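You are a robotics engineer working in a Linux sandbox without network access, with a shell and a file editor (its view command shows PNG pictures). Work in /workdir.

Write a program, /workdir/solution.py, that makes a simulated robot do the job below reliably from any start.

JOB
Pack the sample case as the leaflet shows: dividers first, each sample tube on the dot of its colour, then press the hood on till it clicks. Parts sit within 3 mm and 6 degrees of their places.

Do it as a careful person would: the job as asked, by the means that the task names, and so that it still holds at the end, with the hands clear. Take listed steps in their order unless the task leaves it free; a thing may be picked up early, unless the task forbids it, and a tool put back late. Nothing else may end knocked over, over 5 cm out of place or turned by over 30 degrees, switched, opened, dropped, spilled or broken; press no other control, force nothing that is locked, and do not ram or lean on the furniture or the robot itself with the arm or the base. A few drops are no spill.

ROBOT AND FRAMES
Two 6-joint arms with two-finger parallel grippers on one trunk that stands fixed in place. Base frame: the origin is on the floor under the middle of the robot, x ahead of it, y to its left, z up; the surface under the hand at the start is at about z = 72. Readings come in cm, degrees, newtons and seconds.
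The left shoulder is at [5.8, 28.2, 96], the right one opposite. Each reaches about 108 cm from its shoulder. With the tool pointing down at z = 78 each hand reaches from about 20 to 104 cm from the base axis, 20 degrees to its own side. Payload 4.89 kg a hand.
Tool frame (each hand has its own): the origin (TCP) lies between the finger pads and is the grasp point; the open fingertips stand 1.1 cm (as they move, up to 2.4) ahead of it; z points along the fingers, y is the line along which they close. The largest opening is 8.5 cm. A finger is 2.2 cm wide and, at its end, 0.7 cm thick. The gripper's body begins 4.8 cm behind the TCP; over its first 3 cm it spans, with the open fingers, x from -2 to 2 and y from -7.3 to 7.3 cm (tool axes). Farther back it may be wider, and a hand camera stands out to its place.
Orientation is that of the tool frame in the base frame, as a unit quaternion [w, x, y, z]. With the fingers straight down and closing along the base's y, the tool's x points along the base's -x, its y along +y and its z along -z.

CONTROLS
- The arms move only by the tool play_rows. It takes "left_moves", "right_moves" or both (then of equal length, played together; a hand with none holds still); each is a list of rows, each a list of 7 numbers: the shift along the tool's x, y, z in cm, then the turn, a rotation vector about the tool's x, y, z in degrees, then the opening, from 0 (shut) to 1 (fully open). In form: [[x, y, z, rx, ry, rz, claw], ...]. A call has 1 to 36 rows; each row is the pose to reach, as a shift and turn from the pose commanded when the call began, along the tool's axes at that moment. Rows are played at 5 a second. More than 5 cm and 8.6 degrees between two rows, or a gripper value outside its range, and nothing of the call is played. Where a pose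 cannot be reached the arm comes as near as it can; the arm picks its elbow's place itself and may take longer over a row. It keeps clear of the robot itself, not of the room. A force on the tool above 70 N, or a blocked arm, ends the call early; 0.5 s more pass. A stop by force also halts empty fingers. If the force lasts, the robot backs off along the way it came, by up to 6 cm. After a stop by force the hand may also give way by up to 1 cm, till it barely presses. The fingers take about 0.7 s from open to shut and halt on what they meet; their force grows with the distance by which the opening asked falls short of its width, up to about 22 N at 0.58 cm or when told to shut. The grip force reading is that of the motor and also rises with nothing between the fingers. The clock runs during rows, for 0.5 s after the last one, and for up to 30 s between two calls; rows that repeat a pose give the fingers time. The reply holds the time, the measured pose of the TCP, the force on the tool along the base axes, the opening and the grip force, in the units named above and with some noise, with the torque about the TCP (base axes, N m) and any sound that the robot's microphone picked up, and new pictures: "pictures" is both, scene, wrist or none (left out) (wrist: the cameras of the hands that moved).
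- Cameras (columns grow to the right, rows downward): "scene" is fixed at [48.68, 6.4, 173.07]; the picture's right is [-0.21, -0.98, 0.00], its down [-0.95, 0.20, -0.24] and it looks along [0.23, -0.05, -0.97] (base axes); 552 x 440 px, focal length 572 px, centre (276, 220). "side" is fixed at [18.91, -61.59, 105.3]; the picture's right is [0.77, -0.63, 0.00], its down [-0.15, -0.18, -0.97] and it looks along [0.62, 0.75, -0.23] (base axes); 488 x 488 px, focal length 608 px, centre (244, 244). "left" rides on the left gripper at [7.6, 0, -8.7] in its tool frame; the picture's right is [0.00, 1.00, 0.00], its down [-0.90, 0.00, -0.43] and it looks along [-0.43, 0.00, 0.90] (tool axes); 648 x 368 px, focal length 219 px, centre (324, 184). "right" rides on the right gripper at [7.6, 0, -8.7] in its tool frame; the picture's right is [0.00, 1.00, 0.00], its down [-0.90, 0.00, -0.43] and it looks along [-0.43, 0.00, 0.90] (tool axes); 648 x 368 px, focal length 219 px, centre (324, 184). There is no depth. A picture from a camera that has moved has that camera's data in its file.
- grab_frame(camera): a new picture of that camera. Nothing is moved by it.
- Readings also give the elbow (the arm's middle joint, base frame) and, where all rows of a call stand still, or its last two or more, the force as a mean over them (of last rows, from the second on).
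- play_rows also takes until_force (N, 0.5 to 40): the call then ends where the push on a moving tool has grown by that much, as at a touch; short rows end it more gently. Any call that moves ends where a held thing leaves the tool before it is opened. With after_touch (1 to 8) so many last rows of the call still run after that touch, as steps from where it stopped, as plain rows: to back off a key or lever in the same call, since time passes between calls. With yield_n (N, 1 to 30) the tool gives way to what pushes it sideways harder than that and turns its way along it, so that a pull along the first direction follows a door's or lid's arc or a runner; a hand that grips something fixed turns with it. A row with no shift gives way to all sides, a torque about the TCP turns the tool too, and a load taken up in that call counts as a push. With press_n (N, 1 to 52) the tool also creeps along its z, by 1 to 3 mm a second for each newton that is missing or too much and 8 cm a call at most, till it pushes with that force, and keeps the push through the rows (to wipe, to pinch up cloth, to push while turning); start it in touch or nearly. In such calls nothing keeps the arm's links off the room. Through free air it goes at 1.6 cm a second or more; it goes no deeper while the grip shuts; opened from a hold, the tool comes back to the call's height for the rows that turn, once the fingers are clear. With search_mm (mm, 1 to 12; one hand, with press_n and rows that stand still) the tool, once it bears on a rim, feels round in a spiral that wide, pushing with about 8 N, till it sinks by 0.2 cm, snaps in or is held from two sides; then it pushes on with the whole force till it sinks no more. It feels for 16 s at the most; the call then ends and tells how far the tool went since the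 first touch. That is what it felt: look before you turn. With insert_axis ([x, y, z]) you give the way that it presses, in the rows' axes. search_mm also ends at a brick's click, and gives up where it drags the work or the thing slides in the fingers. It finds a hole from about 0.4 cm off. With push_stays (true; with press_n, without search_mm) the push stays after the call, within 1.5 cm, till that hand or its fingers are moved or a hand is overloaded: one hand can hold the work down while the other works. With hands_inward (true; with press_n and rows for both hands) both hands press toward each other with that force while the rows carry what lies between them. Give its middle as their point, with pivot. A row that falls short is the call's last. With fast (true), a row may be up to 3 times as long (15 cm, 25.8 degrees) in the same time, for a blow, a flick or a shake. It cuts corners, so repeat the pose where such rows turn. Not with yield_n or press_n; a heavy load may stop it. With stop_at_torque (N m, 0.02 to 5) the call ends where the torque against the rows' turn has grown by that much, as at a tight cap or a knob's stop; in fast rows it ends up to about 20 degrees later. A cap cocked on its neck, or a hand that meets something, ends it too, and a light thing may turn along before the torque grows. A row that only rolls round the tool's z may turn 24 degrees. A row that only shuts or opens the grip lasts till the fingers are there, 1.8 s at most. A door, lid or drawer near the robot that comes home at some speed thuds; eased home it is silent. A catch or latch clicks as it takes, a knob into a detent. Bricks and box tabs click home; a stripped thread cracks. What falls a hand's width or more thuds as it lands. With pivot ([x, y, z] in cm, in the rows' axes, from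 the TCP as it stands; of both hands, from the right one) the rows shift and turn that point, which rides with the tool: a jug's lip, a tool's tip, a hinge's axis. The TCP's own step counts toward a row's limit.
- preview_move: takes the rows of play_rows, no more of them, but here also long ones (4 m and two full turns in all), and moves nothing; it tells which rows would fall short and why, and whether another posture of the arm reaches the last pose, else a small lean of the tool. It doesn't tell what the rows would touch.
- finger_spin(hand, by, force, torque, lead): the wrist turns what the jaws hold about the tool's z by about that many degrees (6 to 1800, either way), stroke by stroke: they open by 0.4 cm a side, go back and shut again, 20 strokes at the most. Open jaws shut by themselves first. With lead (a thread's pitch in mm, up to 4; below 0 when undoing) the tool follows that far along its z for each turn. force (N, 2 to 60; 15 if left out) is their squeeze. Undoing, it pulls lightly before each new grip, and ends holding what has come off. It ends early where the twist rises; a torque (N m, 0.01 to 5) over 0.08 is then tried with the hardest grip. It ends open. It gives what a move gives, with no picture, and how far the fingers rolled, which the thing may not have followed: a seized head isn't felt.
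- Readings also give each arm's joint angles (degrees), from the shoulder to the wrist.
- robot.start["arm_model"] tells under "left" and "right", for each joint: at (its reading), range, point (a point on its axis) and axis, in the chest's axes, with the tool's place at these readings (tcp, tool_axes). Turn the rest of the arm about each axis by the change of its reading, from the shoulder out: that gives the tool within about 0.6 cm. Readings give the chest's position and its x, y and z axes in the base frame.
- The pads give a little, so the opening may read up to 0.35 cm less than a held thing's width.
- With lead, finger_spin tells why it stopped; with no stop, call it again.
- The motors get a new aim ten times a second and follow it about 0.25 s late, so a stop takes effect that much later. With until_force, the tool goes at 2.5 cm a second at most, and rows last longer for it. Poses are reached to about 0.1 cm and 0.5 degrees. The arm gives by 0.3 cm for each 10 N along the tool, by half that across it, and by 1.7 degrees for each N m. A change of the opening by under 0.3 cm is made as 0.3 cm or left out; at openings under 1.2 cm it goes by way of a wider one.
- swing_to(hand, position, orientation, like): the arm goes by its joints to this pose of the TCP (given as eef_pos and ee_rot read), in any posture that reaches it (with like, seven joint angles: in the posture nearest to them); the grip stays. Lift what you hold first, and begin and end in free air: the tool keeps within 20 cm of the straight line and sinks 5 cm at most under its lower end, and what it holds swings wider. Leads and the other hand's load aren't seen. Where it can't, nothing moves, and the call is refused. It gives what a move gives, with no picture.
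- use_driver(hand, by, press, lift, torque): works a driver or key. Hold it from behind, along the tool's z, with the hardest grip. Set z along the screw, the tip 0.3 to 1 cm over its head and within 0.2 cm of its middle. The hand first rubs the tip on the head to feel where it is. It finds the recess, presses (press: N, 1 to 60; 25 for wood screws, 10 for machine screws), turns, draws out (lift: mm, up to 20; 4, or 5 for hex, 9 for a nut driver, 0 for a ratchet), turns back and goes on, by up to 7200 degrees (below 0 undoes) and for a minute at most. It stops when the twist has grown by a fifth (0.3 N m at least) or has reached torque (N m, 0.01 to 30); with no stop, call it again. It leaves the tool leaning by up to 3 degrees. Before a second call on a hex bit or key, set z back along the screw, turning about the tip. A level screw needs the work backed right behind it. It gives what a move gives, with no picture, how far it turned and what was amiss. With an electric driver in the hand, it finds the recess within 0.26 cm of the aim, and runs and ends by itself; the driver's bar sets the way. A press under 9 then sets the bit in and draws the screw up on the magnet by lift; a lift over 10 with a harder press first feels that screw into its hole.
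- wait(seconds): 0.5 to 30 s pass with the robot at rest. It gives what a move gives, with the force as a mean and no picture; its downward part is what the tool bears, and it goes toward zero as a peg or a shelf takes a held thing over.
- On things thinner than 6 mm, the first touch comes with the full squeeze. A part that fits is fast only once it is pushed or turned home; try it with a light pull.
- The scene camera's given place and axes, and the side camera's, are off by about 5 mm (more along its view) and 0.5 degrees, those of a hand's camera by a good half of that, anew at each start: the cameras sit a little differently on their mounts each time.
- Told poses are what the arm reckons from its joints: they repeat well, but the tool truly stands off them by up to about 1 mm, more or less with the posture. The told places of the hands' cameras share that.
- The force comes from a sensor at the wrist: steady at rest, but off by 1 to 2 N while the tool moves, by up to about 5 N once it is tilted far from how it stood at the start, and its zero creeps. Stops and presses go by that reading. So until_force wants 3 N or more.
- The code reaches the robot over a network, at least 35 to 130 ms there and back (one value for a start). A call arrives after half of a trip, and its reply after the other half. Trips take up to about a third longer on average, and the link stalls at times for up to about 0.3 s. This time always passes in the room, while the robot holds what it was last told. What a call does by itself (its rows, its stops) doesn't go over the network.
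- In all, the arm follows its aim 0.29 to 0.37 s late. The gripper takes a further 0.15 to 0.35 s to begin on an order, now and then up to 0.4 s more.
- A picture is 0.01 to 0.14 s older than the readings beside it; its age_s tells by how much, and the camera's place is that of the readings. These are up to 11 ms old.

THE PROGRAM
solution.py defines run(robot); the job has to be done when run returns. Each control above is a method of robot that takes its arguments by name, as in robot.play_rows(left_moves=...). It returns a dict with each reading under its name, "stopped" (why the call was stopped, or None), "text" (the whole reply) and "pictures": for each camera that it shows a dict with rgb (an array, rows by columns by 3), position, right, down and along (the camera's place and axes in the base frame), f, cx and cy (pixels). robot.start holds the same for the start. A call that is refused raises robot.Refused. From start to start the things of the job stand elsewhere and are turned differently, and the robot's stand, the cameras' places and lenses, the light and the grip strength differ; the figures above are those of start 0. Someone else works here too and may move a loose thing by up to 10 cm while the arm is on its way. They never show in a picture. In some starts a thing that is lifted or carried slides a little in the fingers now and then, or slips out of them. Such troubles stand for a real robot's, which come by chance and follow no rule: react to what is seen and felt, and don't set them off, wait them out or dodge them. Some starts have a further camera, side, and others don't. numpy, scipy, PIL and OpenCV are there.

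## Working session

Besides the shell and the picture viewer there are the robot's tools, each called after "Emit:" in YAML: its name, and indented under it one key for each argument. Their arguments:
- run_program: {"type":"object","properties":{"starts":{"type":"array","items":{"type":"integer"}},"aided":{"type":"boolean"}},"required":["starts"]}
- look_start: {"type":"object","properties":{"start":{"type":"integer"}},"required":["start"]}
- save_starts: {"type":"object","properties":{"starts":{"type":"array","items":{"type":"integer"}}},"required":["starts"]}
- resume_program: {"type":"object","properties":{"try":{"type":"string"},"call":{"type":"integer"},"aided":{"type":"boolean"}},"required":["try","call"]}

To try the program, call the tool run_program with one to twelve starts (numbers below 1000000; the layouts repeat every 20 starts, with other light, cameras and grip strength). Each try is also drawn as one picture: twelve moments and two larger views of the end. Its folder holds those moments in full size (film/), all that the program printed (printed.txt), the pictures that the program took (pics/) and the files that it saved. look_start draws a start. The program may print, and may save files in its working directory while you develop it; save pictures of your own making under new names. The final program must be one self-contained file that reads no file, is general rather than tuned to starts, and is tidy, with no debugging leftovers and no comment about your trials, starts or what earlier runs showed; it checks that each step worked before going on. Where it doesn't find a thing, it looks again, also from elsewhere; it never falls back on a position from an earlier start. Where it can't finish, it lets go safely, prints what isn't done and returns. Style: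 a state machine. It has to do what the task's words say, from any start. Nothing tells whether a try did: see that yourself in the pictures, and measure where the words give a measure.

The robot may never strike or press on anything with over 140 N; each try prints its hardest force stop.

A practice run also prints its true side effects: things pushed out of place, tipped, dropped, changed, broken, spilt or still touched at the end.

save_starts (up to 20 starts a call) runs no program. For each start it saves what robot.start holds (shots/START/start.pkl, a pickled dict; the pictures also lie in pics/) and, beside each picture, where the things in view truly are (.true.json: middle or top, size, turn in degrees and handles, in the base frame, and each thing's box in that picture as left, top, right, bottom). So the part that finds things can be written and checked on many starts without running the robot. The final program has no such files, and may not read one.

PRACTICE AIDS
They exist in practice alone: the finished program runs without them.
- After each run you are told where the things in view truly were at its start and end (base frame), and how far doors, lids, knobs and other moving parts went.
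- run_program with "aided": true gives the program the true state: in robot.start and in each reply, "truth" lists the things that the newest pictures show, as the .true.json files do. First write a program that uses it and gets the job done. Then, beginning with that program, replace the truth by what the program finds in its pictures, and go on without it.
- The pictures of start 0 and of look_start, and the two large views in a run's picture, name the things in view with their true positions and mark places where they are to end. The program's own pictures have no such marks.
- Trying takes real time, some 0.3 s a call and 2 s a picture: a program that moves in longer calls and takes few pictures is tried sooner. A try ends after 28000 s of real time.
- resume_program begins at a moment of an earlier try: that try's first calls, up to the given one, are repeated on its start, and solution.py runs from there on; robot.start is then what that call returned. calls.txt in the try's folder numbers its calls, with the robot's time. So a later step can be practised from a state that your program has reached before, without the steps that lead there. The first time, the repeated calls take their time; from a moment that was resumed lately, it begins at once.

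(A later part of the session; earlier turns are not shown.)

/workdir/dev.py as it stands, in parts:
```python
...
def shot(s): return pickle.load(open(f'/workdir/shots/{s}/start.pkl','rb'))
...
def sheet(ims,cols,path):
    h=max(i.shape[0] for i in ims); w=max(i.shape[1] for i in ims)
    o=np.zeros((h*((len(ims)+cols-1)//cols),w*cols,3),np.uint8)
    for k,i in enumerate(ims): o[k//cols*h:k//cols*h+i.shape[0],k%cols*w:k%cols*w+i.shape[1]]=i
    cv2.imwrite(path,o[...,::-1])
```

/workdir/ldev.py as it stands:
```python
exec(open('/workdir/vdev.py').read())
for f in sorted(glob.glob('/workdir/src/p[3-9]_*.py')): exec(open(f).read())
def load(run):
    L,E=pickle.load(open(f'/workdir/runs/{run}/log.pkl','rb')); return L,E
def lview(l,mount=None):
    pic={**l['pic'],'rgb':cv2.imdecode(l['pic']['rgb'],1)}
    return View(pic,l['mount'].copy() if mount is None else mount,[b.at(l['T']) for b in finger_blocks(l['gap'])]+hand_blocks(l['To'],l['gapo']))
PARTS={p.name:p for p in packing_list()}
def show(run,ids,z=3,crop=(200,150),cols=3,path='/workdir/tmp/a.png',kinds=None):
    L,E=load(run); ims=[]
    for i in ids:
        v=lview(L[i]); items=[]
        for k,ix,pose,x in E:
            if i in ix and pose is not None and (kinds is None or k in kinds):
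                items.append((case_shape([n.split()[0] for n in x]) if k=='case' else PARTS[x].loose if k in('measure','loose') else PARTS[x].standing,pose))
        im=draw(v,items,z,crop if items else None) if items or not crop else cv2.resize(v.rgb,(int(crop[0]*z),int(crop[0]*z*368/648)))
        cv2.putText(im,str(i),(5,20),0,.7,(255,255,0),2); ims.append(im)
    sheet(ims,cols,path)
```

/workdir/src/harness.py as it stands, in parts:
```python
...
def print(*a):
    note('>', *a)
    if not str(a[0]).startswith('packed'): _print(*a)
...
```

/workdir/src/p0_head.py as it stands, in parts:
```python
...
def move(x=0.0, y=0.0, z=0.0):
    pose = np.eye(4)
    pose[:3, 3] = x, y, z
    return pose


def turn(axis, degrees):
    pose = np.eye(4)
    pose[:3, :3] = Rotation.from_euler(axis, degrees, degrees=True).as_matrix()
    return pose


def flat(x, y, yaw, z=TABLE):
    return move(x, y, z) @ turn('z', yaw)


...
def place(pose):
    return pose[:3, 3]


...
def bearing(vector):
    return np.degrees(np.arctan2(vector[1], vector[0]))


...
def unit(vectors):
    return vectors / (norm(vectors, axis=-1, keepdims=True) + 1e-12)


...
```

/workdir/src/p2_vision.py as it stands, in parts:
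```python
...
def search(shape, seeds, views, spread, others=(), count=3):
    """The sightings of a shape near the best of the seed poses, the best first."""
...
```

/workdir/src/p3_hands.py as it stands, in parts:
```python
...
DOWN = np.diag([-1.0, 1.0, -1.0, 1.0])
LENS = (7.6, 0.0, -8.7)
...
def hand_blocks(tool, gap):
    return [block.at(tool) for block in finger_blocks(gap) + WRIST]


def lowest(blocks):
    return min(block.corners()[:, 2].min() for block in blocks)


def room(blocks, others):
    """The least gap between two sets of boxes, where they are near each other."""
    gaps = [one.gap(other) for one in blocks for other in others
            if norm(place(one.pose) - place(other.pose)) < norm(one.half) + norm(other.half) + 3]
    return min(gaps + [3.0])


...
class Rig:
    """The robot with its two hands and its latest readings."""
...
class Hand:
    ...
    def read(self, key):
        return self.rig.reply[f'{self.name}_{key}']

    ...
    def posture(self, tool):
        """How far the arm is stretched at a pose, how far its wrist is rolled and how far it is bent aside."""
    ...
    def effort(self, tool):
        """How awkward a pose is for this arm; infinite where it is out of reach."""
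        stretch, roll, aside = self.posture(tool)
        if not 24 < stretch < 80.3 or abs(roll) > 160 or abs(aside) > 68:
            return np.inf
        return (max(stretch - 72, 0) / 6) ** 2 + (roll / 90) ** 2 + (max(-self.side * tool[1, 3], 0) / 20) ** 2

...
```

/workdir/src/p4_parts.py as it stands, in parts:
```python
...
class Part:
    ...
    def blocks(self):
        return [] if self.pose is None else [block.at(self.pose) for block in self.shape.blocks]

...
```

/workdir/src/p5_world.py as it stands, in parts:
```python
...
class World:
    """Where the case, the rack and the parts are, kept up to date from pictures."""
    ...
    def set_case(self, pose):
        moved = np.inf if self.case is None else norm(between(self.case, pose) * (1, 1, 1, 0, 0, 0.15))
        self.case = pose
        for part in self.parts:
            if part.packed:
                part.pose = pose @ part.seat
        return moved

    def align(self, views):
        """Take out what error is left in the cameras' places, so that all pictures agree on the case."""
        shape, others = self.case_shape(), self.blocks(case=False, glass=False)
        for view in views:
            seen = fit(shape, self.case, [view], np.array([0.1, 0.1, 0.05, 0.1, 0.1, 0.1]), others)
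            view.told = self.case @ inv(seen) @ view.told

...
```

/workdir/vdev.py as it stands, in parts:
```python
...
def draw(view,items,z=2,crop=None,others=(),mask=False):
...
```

```bash
cd /workdir
cat > summ2.py <<'E'
import sys,glob,re
import numpy as np
for d in sorted(glob.glob(f'/workdir/runs/{sys.argv[1]}*')):
    try: N=open(d+'/notes.txt').read().split('\n')
    except Exception: continue
    hs=[];part='';catch=[];conf=[];hold=[];cases=[];ref=[];snap=''
    for l in N:
        m=re.match(r'([A-Z_]+) (.*?) (left|right) #',l)
        if m: part=m[2].replace(' divider','').replace(' tube','').replace(' short','')
        if l.startswith('  height') and float(l.split()[1])>.25: catch.append(part+':'+l.split()[1])
        if l.startswith('  confirm'):
            v=np.array(l[l.index('[')+1:l.index(']')].split(),float); conf.append((round(float(np.linalg.norm(v[:3])),2),round(float(np.linalg.norm(v[3:])),1),part,l.split()[1]))
        if l.startswith('  hold'):
            e=max(float(x) for x in re.findall(r'(\d\.\d\d)\+',l)); v=np.array(l[l.index('slid [')+6:].split(']')[0].split(),float); hold.append((e,part,round(float(np.linalg.norm(v[:3])),2),round(float(np.linalg.norm(v[3:])),1)))
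        if l.startswith('  case'):
            m=re.search(r'\] (\S+) (\d?\.\d\d)\+(-?\d?\.\d\d)',l); cases.append((float(m[2]),float(m[3]),part))
        if l.startswith('  refine'):
            m=re.search(r'(True|False) (\d?\.\d\d)\+(-?\d?\.\d\d)',l)
            if m[1]=='True': ref.append((float(m[2]),float(m[3]),l.split('[')[0][9:].strip()))
        if 'heard' in l and 'snap' in l: snap=re.search(r'F (\[.*?\])',l)[1]
    print(d.split('/')[-1],N[-1][:40],'snap',snap,'catch',' '.join(catch))
    if len(sys.argv)>2: print('   confirm',max(conf,default=0),max(conf,key=lambda c:c[1],default=0),[c for c in conf if c[3]!='True'],'hold',min(hold,default=0),max(hold,key=lambda h:h[2],default=0),'case',min(cases,default=0),'refine',min(ref,default=0),min(ref,key=lambda r:r[1],default=0))
E
python summ2.py 014 v; for s in 101 106; do echo == $s; grep -n -B9 -A12 TROUBLE runs/014_start$s/notes.txt | cut -c1-190; done
```

```text
014_start100 > The case is packed and shut. snap [-4.6, 2.2, 19.3] catch 
   confirm (0.15, 0.8, 'green', 'True') (0.04, 1.2, 'second', 'True') [] hold (0.65, 'white', 0.18, 0.8) (0.79, 'green', 0.23, 0.5) case (0.52, 0.13, 'hood') refine (0.75, 0.97, 'yellow tube') (0.8, 0.6, 'orange tube')
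014_start101 > The case is packed and shut. snap [-9.5, 6.2, 27.3] catch white:2.48
   confirm (0.19, 0.1, 'hood', 'True') (0.05, 1.8, 'long', 'True') [] hold (0.71, 'hood', 0.12, 0.4) (0.8, 'red', 0.2, 0.7) case (0.49, 0.12, 'hood') refine (0.74, 0.71, 'green tube') (0.88, 0.64, 'hood')
014_start102 > The case is packed and shut. snap [-7.8, -4.1, 32.8] catch first:2.58
   confirm (0.17, 0.9, 'hood', 'True') (0.04, 1.1, 'third', 'True') [] hold (0.67, 'white', 0.05, 0.3) (0.74, 'black', 0.23, 0.4) case (0.62, 0.1, 'hood') refine (0.71, 0.96, 'black tube') (0.85, 0.55, 'hood')
014_start103 > The case is packed and shut. snap [-9.7, 3.8, 32.9] catch second:2.55
   confirm (0.12, 0.4, 'hood', 'True') (0.04, 0.8, 'third', 'True') [] hold (0.68, 'blue', 0.2, 0.4) (0.79, 'purple', 0.22, 0.3) case (0.64, 0.13, 'hood') refine (0.73, 0.93, 'purple tube') (0.85, 0.6, 'orange tube')
014_start104 > The case is packed and shut. snap [-6.7, 2.6, 25.3] catch first:2.6
   confirm (0.21, 2.0, 'hood', 'True') (0.21, 2.0, 'hood', 'True') [] hold (0.67, 'white', 0.07, 0.9) (0.82, 'hood', 0.25, 1.4) case (0.56, 0.09, 'hood') refine (0.75, 0.93, 'black tube') (0.81, 0.63, 'black tube')
014_start105 > The case is packed and shut. snap [-8.8, 5.4, 26.1] catch 
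   confirm (0.14, 1.3, 'hood', 'True') (0.14, 1.3, 'hood', 'True') [] hold (0.69, 'purple', 0.06, 0.3) (0.75, 'black', 0.11, 0.8) case (0.57, 0.11, 'hood') refine (0.76, 0.85, 'red tube') (0.84, 0.54, 'hood')
014_start106 > The case is packed and shut. snap [-3.3, -4.9, 19.7] catch second:2.54 third:2.67
   confirm (0.14, 1.2, 'hood', 'True') (0.14, 1.2, 'hood', 'True') [] hold (0.62, 'white', 0.23, 1.6) (0.9, 'first', 0.32, 0.7) case (0.57, 0.16, 'hood') refine (0.71, 0.84, 'purple tube') (0.72, 0.27, 'hood')
014_start107 > The case is packed and shut. snap [-9.1, -3.9, 34.3] catch second:2.6 second:1.28
   confirm (0.13, 0.9, 'hood', 'True') (0.06, 1.2, 'long', 'True') [] hold (0.72, 'white', 0.08, 0.5) (0.76, 'hood', 0.18, 0.3) case (0.63, 0.1, 'hood') refine (0.73, 0.78, 'purple tube') (0.85, 0.64, 'orange tube')
014_start108 > The case is packed and shut. snap [-3.1, 4.1, 18.9] catch 
   confirm (0.2, 1.7, 'hood', 'True') (0.2, 1.7, 'hood', 'True') [] hold (0.69, 'yellow', 0.08, 1.1) (0.8, 'purple', 0.16, 0.4) case (0.51, 0.11, 'hood') refine (0.68, 0.84, 'green tube') (0.8, 0.67, 'hood')
014_start109 > The case is packed and shut. snap [-5.8, 2.9, 33.3] catch first:2.55 first:1.22 first:1.13 first:1.02 first:0.92 first:2.6 first:0.34
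   confirm (0.14, 0.3, 'hood', 'True') (0.07, 1.1, 'black', 'True') [] hold (0.63, 'hood', 0.3, 0.4) (0.97, 'third', 0.38, 4.4) case (0.61, 0.11, 'hood') refine (0.75, 0.75, 'green tube') (0.86, -0.02, 'hood')
== 101
126-  confirm True [-0.1   0.01  0.01  0.43  0.28  0.  ]
127-> packed the black tube
128-CHOOSE black tube left #135 t=308
129-LOCATE red tube left #135 t=308
130-  plan ('left', 'cost 0.0 slant 1 width 1.6', True) cpu 0.1
131-  find red tube [64, 65] True .83+.99 err[-0.06 -0.01 -0.1 ] tilt 0.5/0
132-PICK red tube left #138 t=318
133-  plan ('left', 'cost 0.0 slant 1 width 1.6', True) cpu 0.2
134-  refine red tube [66] True .77+.99 err[-0.03  0.03 -0.29] tilt 0.6/0
135:TROUBLE the fingers missed it
136-> pick red tube: the fingers missed it
137-RECOVER red tube left #144 t=329
138-SEEK red tube left #145 t=330
139-  case [67, 68, 69] 0.04 .82+.21 .82+.21 .25+.13 err[-0.13 -0.06  0.05] tilt 0.0/0
140-  find red tube [67, 68, 69] True .82+.99 err[-0.04 -0.01 -0.01] tilt 1.1/0
141-LOCATE red tube left #148 t=337
142-  plan ('left', 'cost 0.0 slant 1 width 1.6', True) cpu 0.1
143-  find red tube [70, 71] True .81+.98 err[-0.07 -0.01 -0.06] tilt 0.5/0
144-PICK red tube left #150 t=343
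145-  plan ('left', 'cost 0.0 slant 1 width 1.6', True) cpu 0.1
146-  refine red tube [72] True .79+.99 err[ 0.01  0.02 -0.25] tilt 0.6/0
147-CARRY red tube left #155 t=352
== 106
39-CHOOSE long divider right #44 t=124
40-LOCATE first short divider right #44 t=124
41-  plan ('right', 'cost 1.6 slant 12 width 0.3', True) cpu 0.1
42-  find first short divider [28, 29] True 1.00+.95 1.00+.99 .42+.00 err[ 0.11 -0.07 -0.06] tilt 0.8/0
43-PICK first short divider right #47 t=132
44-  plan ('right', 'cost 2.0 slant 13 width 0.3', True) cpu 0.1
45-  refine first short divider [30] True 1.00+.91 err[ 0.08 -0.07 -0.04] tilt 0.7/0
46-CARRY first short divider right #52 t=142
47-   #54 r [ 79.26 -13.23  85.11] F [-0.7, -0.1, -0.6] T [0.01, -0.14, -0.01] gap 0.0 stopped in row 4 (right hand): the held thing left the tool; []
48:TROUBLE it slipped out of the fingers
49-> carry first short divider: it slipped out of the fingers
50-RECOVER first short divider right #54 t=146
51-SEEK first short divider right #54 t=146
52-  case [31, 32, 33] 0.05 .93+.73 err[ 0.1  -0.04 -0.07] tilt 0.0/0
53-  fallen 0.98+0.72 0.88+0.72 0.98+0.72 0.87+0.72 0.88+0.72 0.98+0.72
54-  find first short divider [31, 32, 33] True 1.00+.92 .63+.03 .74+.00 .51+.74 .98+.72 .58+.64 .51+.69 err[ 0.06 -0.12 -0.02] tilt 89.6/90 LOOSE
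55-LOCATE first short divider right #57 t=153
56-  plan ('right', 'cost 27.4 slant 1 width 2.5', False) cpu 0.3
57-  fallen 0.99+0.66 0.82+0.66 0.97+0.67 0.98+0.67 0.68+0.74 0.55+0.75
58-  find first short divider [34, 35] True 1.00+.91 .79+.02 .65+.00 .46+.74 .51+.59 .44+.75 .64+.75 err[ 0.09 -0.08 -0.02] tilt 90.7/90 LOOSE
59-PICK first short divider right #59 t=162
60-  plan ('right', 'cost 27.5 slant 1 width 2.5', False) cpu 0.5
61-  refine first short divider [36] True 1.00+.55 err[ 0.08 -0.12 -0.04] tilt 90.6/90
62-   #63 r [ 80.69 -18.64  77.24] F [-0.3, 0.1, 0.4] T [-0.07, -0.08, 0.0] gap 3.48 stopped in row 5 (right hand): force was asked; the commande []
63:TROUBLE the fingers met something
64-> pick first short divider: the fingers met something
65-RECOVER first short divider right #63 t=174
66-SEEK first short divider right #64 t=176
67-  case [37, 38, 39] 0.02 .93+.68 err[ 0.11 -0.04 -0.07] tilt 0.0/0
68-  fallen 0.98+0.74 0.84+0.74 0.85+0.74 0.98+0.74 0.71+0.77 0.98+0.75
69-  find first short divider [37, 38, 39] True 1.00+.90 .80+.02 .74+-.00 .51+.71 .97+.74 .74+.77 .68+.69 err[ 0.06 -0.13  0.05] tilt 88.9/90 LOOSE
70-LOCATE first short divider right #67 t=182
71-  plan ('right', 'cost 27.2 slant 1 width 2.5', False) cpu 0.5
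72-  fallen 0.90+0.73 0.88+0.73 0.99+0.68 0.85+0.68 0.67+0.61 0.68+0.61
73-  find first short divider [40, 41] True 1.00+.91 .79+.02 .64+.00 .74+.67 .52+.73 .49+.65 .44+.75 err[ 0.08 -0.1   0.01] tilt 91.7/90 LOOSE
74-PICK first short divider right #69 t=193
75-  plan ('right', 'cost 27.5 slant 2 width 8.0', False) cpu 0.6
```

```bash
cd /workdir && sed -n 75,112p runs/014_start106/notes.txt | cut -c1-190; echo; sed -n '/^INSERT first/,/^LOCATE second/p' runs/014_start109/notes.txt | cut -c1-170 | sed 's/stopped in row.*//'; python -c "
exec(open('ldev.py').read())
show('014_start106',[34,36,42,43,44,45,46,47],z=2.4,crop=(200,170),cols=4,kinds=['loose'])"
```

```text
  plan ('right', 'cost 27.5 slant 2 width 8.0', False) cpu 0.6
  refine first short divider [42] True .96+.98 err[ 0.03 -0.12 -0.01] tilt 90.8/90
HAND_OVER first short divider right #75 t=211
  hold [43, 44] 0.93+0.60 0.94+0.60 slid [-0.02  0.08 -0.19  1.2  -0.57 -0.47] err[-0.02 -0.21 -0.05] tilt 51.0/49
  hold [45, 46] 0.91+0.56 0.93+0.56 slid [ 0.01  0.05 -0.03  0.14 -0.09  0.03] err[-0.04 -0.35 -0.03] tilt 51.2/49
CARRY first short divider left #87 t=233
  case [47] 0.13 .91+.67 err[ 0.03  0.05 -0.07] tilt 0.0/0
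INSERT first short divider left #89 t=239
  case [48, 49] 0.08 .84+.63 err[ 0.04 -0.03 -0.07] tilt 0.0/0
  hold [48, 49] 0.77+0.49 0.90+0.50 slid [ 0.06  0.13  0.29 -0.21  0.66  0.09] err[-0.03 -0.1  -0.04] tilt 0.7/1
   #96 l [80.12  3.91 75.73] F [-1.3, 0.2, 1.0] T [-0.07, -0.2, -0.03] gap 0.28 stopped in row 9 (left hand): force was asked; the commanded []
  height 0.0
CHECK first short divider left #96 t=253
  case [50, 51] 0.09 .93+.74 err[ 0.04 -0.04 -0.07] tilt 0.0/0
  refine first short divider [50, 51] True .98+.84 err[ 0.03 -0.04 -0.03] tilt 0.6/0
  confirm True [ 0.02  0.03  0.04  0.61 -0.03 -0.39]
> packed the first short divider
CHOOSE first short divider left #100 t=258
LOCATE second short divider left #100 t=258
  plan ('right', 'cost 1.3 slant 2 width 0.3', True) cpu 0.0
  find second short divider [52, 53] True 1.00+.96 .89+.01 .61+.00 1.00+.97 err[ 0.01 -0.08  0.03] tilt 0.9/0
PICK second short divider right #103 t=267
  plan ('right', 'cost 0.7 slant 1 width 0.3', True) cpu 0.0
  refine second short divider [54] True 1.00+.94 err[-0.   -0.06  0.03] tilt 1.1/0
CARRY second short divider right #108 t=278
  case [55] 0.07 .90+.72 err[ 0.09 -0.09 -0.07] tilt 0.0/0
INSERT second short divider right #110 t=282
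  case [56, 57] 0.02 .85+.44 .74+.46 err[ 0.07 -0.11 -0.07] tilt 0.0/0
  hold [56, 57] 0.79+0.34 0.80+0.34 slid [-0.08 -0.02 -0.01  0.13  0.24  0.21] err[-0.04 -0.1  -0.1 ] tilt 0.2/0
   #116 r [80.29 -0.37 78.36] F [-0.8, 0.3, -1.1] T [-0.03, -0.08, -0.02] gap 0.28 stopped in row 7 (right hand): force was asked; the commande []
  height 2.54
   #119 r [80.29 -0.4  75.86] F [-0.6, 0.8, 0.1] T [-0.12, -0.14, -0.03] gap 0.28 stopped in row 9 (right hand): force was asked; the commande []
  height 0.04
CHECK second short divider right #119 t=303
  case [58, 59] 0.07 .86+.52 err[ 0.03 -0.11 -0.07] tilt 0.0/0
  refine second short divider [58, 59] True 1.00+.80 err[ 0.05 -0.13 -0.03] tilt 0.6/0
  confirm True [ 0.01 -0.03  0.03 -0.61  0.03 -0.1 ]
> packed the second short divider

INSERT first short divider right #54 t=140
  case [32, 33] 0.03 .90+.51 err[-0.05  0.02  0.06] tilt 0.0/0
  hold [32, 33] 0.96+0.29 0.90+0.42 slid [-0.02 -0.02  0.01 -0.24 -0.04  0.22] err[-0.01  0.01  0.08] tilt 0.3/0
   #60 r [68.41  4.1  78.47] F [0.8, 0.1, -0.8] T [-0.02, 0.1, -0.01] gap 0.28 
  height 2.55
   #63 r [68.41  4.08 77.14] F [1.0, -0.1, -0.7] T [-0.01, 0.09, 0.02] gap 0.28 
  height 1.22
   #65 r [68.43  4.1  77.05] F [1.0, -0.4, -0.6] T [-0.04, 0.04, 0.0] gap 0.28 
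  height 1.13
   #67 r [68.43  4.11 76.94] F [0.9, -1.1, -1.1] T [0.0, 0.05, 0.01] gap 0.28 
  height 1.02
   #69 r [68.41  4.11 76.84] F [0.7, -0.7, -0.6] T [-0.06, 0.03, 0.02] gap 0.28 
  height 0.92
  case [34, 35] 0.09 .90+.50 err[-0.1   0.09  0.06] tilt 0.0/0
  hold [34, 35] 0.93+0.31 0.88+0.36 slid [-0.    0.03 -0.03 -0.22 -1.35 -0.1 ] err[-0.07 -0.    0.16] tilt 1.4/3
   #75 r [68.37  4.28 78.5 ] F [0.8, -0.4, -0.4] T [0.06, 0.09, -0.01] gap 0.28 
  height 2.6
   #78 r [68.46  4.3  76.24] F [0.4, 0.0, 0.9] T [0.0, 0.08, -0.01] gap 0.28 
  height 0.34
   #80 r [68.47  4.28 76.13] F [1.2, -0.4, 0.9] T [-0.01, 0.07, -0.01] gap 0.28 
  height 0.23
CHECK first short divider right #80 t=192
  case [36, 37] 0.09 .94+.57 err[-0.01  0.02  0.06] tilt 0.0/0
  refine first short divider [36, 37] True .99+.81 err[-0.03  0.01  0.08] tilt 0.1/0
  confirm True [ 0.05  0.02  0.02 -0.08 -0.07  0.14]
> packed the first short divider
CHOOSE first short divider right #84 t=196
LOCATE second short divider right #84 t=196
```

View /workdir/tmp/a.png

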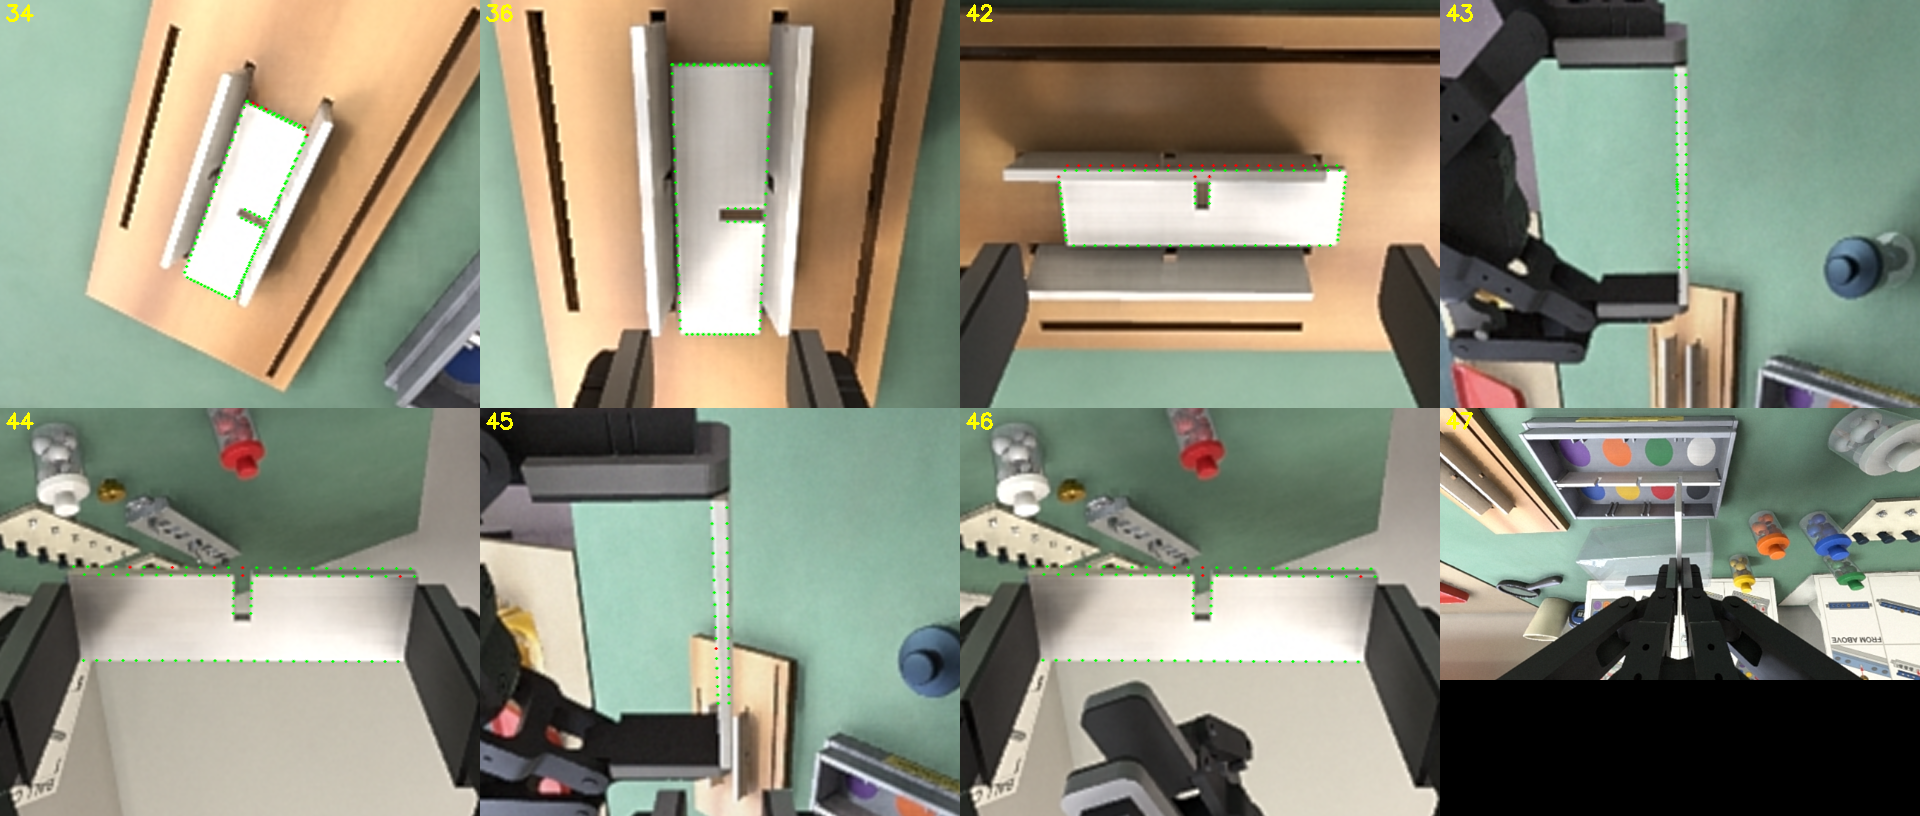

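```bash
cd /workdir && cat > t_hold.py <<'E'
exec(open('ldev.py').read())
run=sys.argv[1]; ids=[int(x) for x in sys.argv[2:]]
L,E=load(run); ims=[]
for i in ids:
    ev=[e for e in E if e[0]=='loose' and i in e[1]][-1]; ce=[e for e in E if e[0]=='case' and i in e[1]][-1]
    w=World(); 
    for p in w.parts: p.packed=p.name in ce[3]
    w.set_case(ce[2]); part=[p for p in w.parts if p.name==ev[3]][0]; part.pose=ev[2]
    views=[lview(L[k]) for k in ev[1]]; w.align(views)
    for v in views: ims.append(draw(v,[(part.loose,part.pose)],5,(110,130),w.blocks(part,glass=False)))
    print([t for t in L[i]['truth'] if 'short' in t['name'] and t['centre'][2]>74.5])
sheet(ims,4,'tmp/a.png')
E
python t_hold.py 014_start109 32 34
```

```text
[{'name': 'short divider', 'centre': [68.3, 2.0, 77.0], 'size': [8.0, 0.3, 2.5], 'yaw': 88.0, 'tilt': 0, 'foot_top_z': [75.8, 78.3]}]
[{'name': 'short divider', 'centre': [68.4, 2.0, 76.9], 'size': [8.0, 0.3, 2.5], 'yaw': 88.0, 'tilt': 3, 'foot_top_z': [75.4, 78.3]}]
```

View /workdir/tmp/a.png

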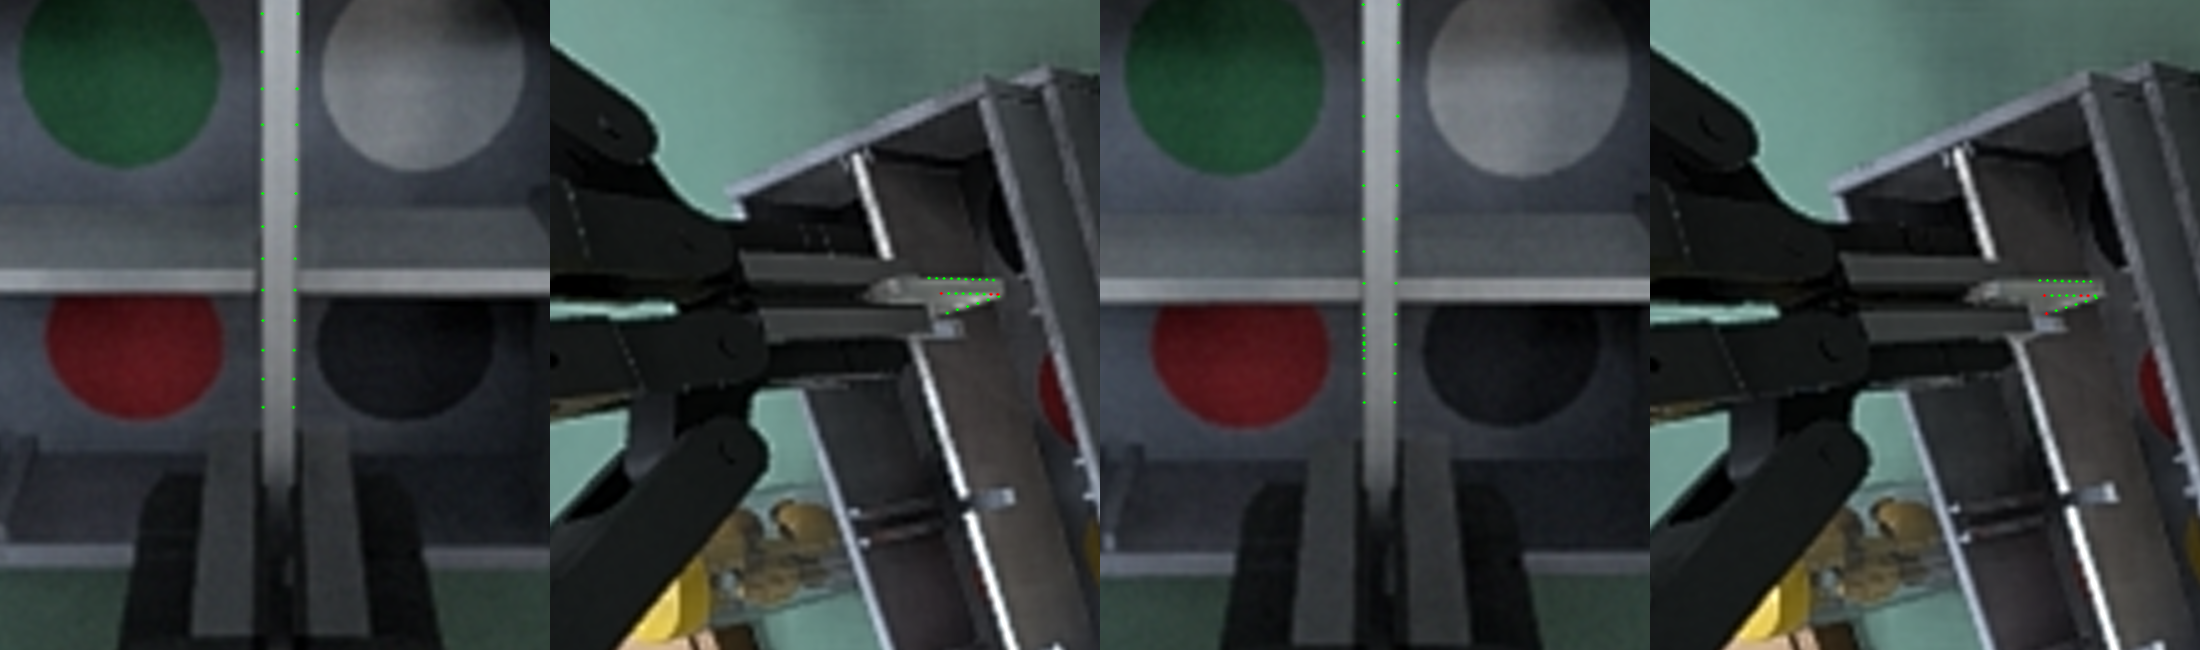

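```bash
cd /workdir && cat > t_side.py <<'E'
exec(open('ldev.py').read())
class R: 
    start=shot(2)
rig=Rig(R)
for run in sorted(glob.glob('runs/014*')):
    L,E=load(run[5:]); out=[]
    for e in E:
        if e[0]=='loose' and L[e[1][0]]['state']=='insert' and e[3] in('long divider','first short divider','third short divider','hood'):
            a,b=L[e[1][0]],L[e[1][1]]; cam=np.array(b['pic']['position']); d=cam-place(e[2])
            out.append('%s az%.0f d%.0f off%.0f'%(e[3][:2],abs(bearing(d)),norm(d),np.degrees(np.arccos(abs(unit(d[:2])@a['T'][:2,1])))))
    print(run[-3:],' | '.join(dict.fromkeys(out)))
L,E=load('014_start109'); a=L[32]; other=rig.hands[0]; point=np.array([68.4,2.05,77.5])
busy=hand_blocks(a['T'],.3)
for az in range(40,181,12):
    o=[]
    for distance in (26,30,34):
        tool=(flat(*point[:2],other.side*(az-90),point[2])@turn('x',-53*other.side)@move(z=distance)@turn('x',33*other.side)@DOWN@turn('y',10)@move(*-np.array(LENS)))
        b=hand_blocks(tool,0); o.append('e%.1f low%.1f room%.1f %s'%(other.effort(tool),lowest(b),room(b,busy),np.round(other.posture(tool))))
    print(az,' | '.join(o))
E
python t_side.py
```

```text
100 lo az76 d31 off75 | fi az100 d31 off10 | th az100 d31 off10 | ho az65 d25 off65 | ho az64 d28 off65
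101 lo az113 d31 off8 | fi az52 d31 off38 | th az64 d31 off49 | ho az101 d25 off25 | ho az100 d28 off25
102 lo az64 d31 off68 | fi az100 d31 off15 | th az100 d31 off14 | ho az65 d25 off69 | ho az64 d28 off68
103 lo az76 d31 off78 | fi az101 d31 off12 | th az100 d31 off11 | ho az77 d25 off75 | ho az77 d28 off75
104 lo az148 d31 off30 | fi az100 d31 off9 | th az100 d31 off12 | ho az89 d26 off90 | ho az89 d28 off90
105 lo az148 d31 off25 | fi az100 d31 off17 | th az100 d31 off18 | ho az77 d25 off70 | ho az76 d28 off69
106 lo az148 d31 off28 | fi az100 d31 off7 | th az101 d31 off14 | ho az100 d25 off14 | ho az100 d28 off13
107 lo az148 d31 off29 | fi az100 d31 off13 | th az101 d31 off13 | ho az76 d25 off79 | ho az76 d28 off79
108 lo az148 d31 off30 | fi az100 d31 off9 | th az100 d31 off11 | ho az77 d25 off76 | ho az76 d28 off76
109 lo az100 d31 off12 | fi az76 d31 off78 | th az148 d31 off30 | ho az100 d25 off8 | ho az100 d28 off8
40 einf low81.2 room3.0 [85. 42. -9.] | einf low83.6 room3.0 [87. 44. -8.] | einf low86.0 room3.0 [89. 45. -8.]
52 einf low81.2 room3.0 [ 81.  33. -12.] | einf low83.6 room3.0 [ 82.  35. -11.] | einf low86.0 room3.0 [ 84.  37. -11.]
64 e0.5 low81.2 room3.0 [ 76.  24. -15.] | e0.8 low83.6 room3.0 [ 77.  26. -14.] | e1.3 low86.0 room3.0 [ 79.  28. -14.]
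76 e0.0 low81.2 room3.0 [ 71.  15. -17.] | e0.0 low83.6 room3.0 [ 71.  17. -17.] | e0.0 low86.0 room3.0 [ 72.  19. -16.]
88 e0.0 low81.2 room3.0 [ 65.   5. -20.] | e0.0 low83.6 room3.0 [ 65.   7. -19.] | e0.0 low86.0 room3.0 [ 66.  10. -18.]
100 e0.0 low81.2 room3.0 [ 59.  -7. -21.] | e0.0 low83.6 room3.0 [ 59.  -4. -21.] | e0.0 low86.0 room3.0 [ 58.  -1. -20.]
112 e0.0 low81.2 room3.0 [ 53. -19. -22.] | e0.0 low83.6 room3.0 [ 52. -16. -22.] | e0.0 low86.0 room3.0 [ 51. -13. -22.]
124 e0.1 low81.2 room3.0 [ 48. -32. -22.] | e0.1 low83.6 room3.0 [ 46. -29. -22.] | e0.1 low86.0 room3.0 [ 44. -26. -22.]
136 e0.3 low81.2 room3.0 [ 43. -47. -21.] | e0.2 low83.6 room3.0 [ 40. -45. -21.] | e0.2 low86.0 room3.0 [ 38. -42. -21.]
148 e0.5 low81.2 room3.0 [ 39. -64. -18.] | e0.5 low83.6 room3.0 [ 36. -62. -18.] | e0.4 low86.0 room3.0 [ 34. -60. -19.]
160 e0.8 low81.2 room3.0 [ 36. -81. -13.] | e0.8 low83.6 room3.0 [ 34. -81. -13.] | e0.8 low86.0 room3.0 [ 31. -80. -13.]
172 e1.2 low81.2 room3.0 [ 36. -99.  -7.] | e1.2 low83.6 room3.0 [  34. -100.   -6.] | e1.3 low86.0 room3.0 [  32. -101.   -6.]
```

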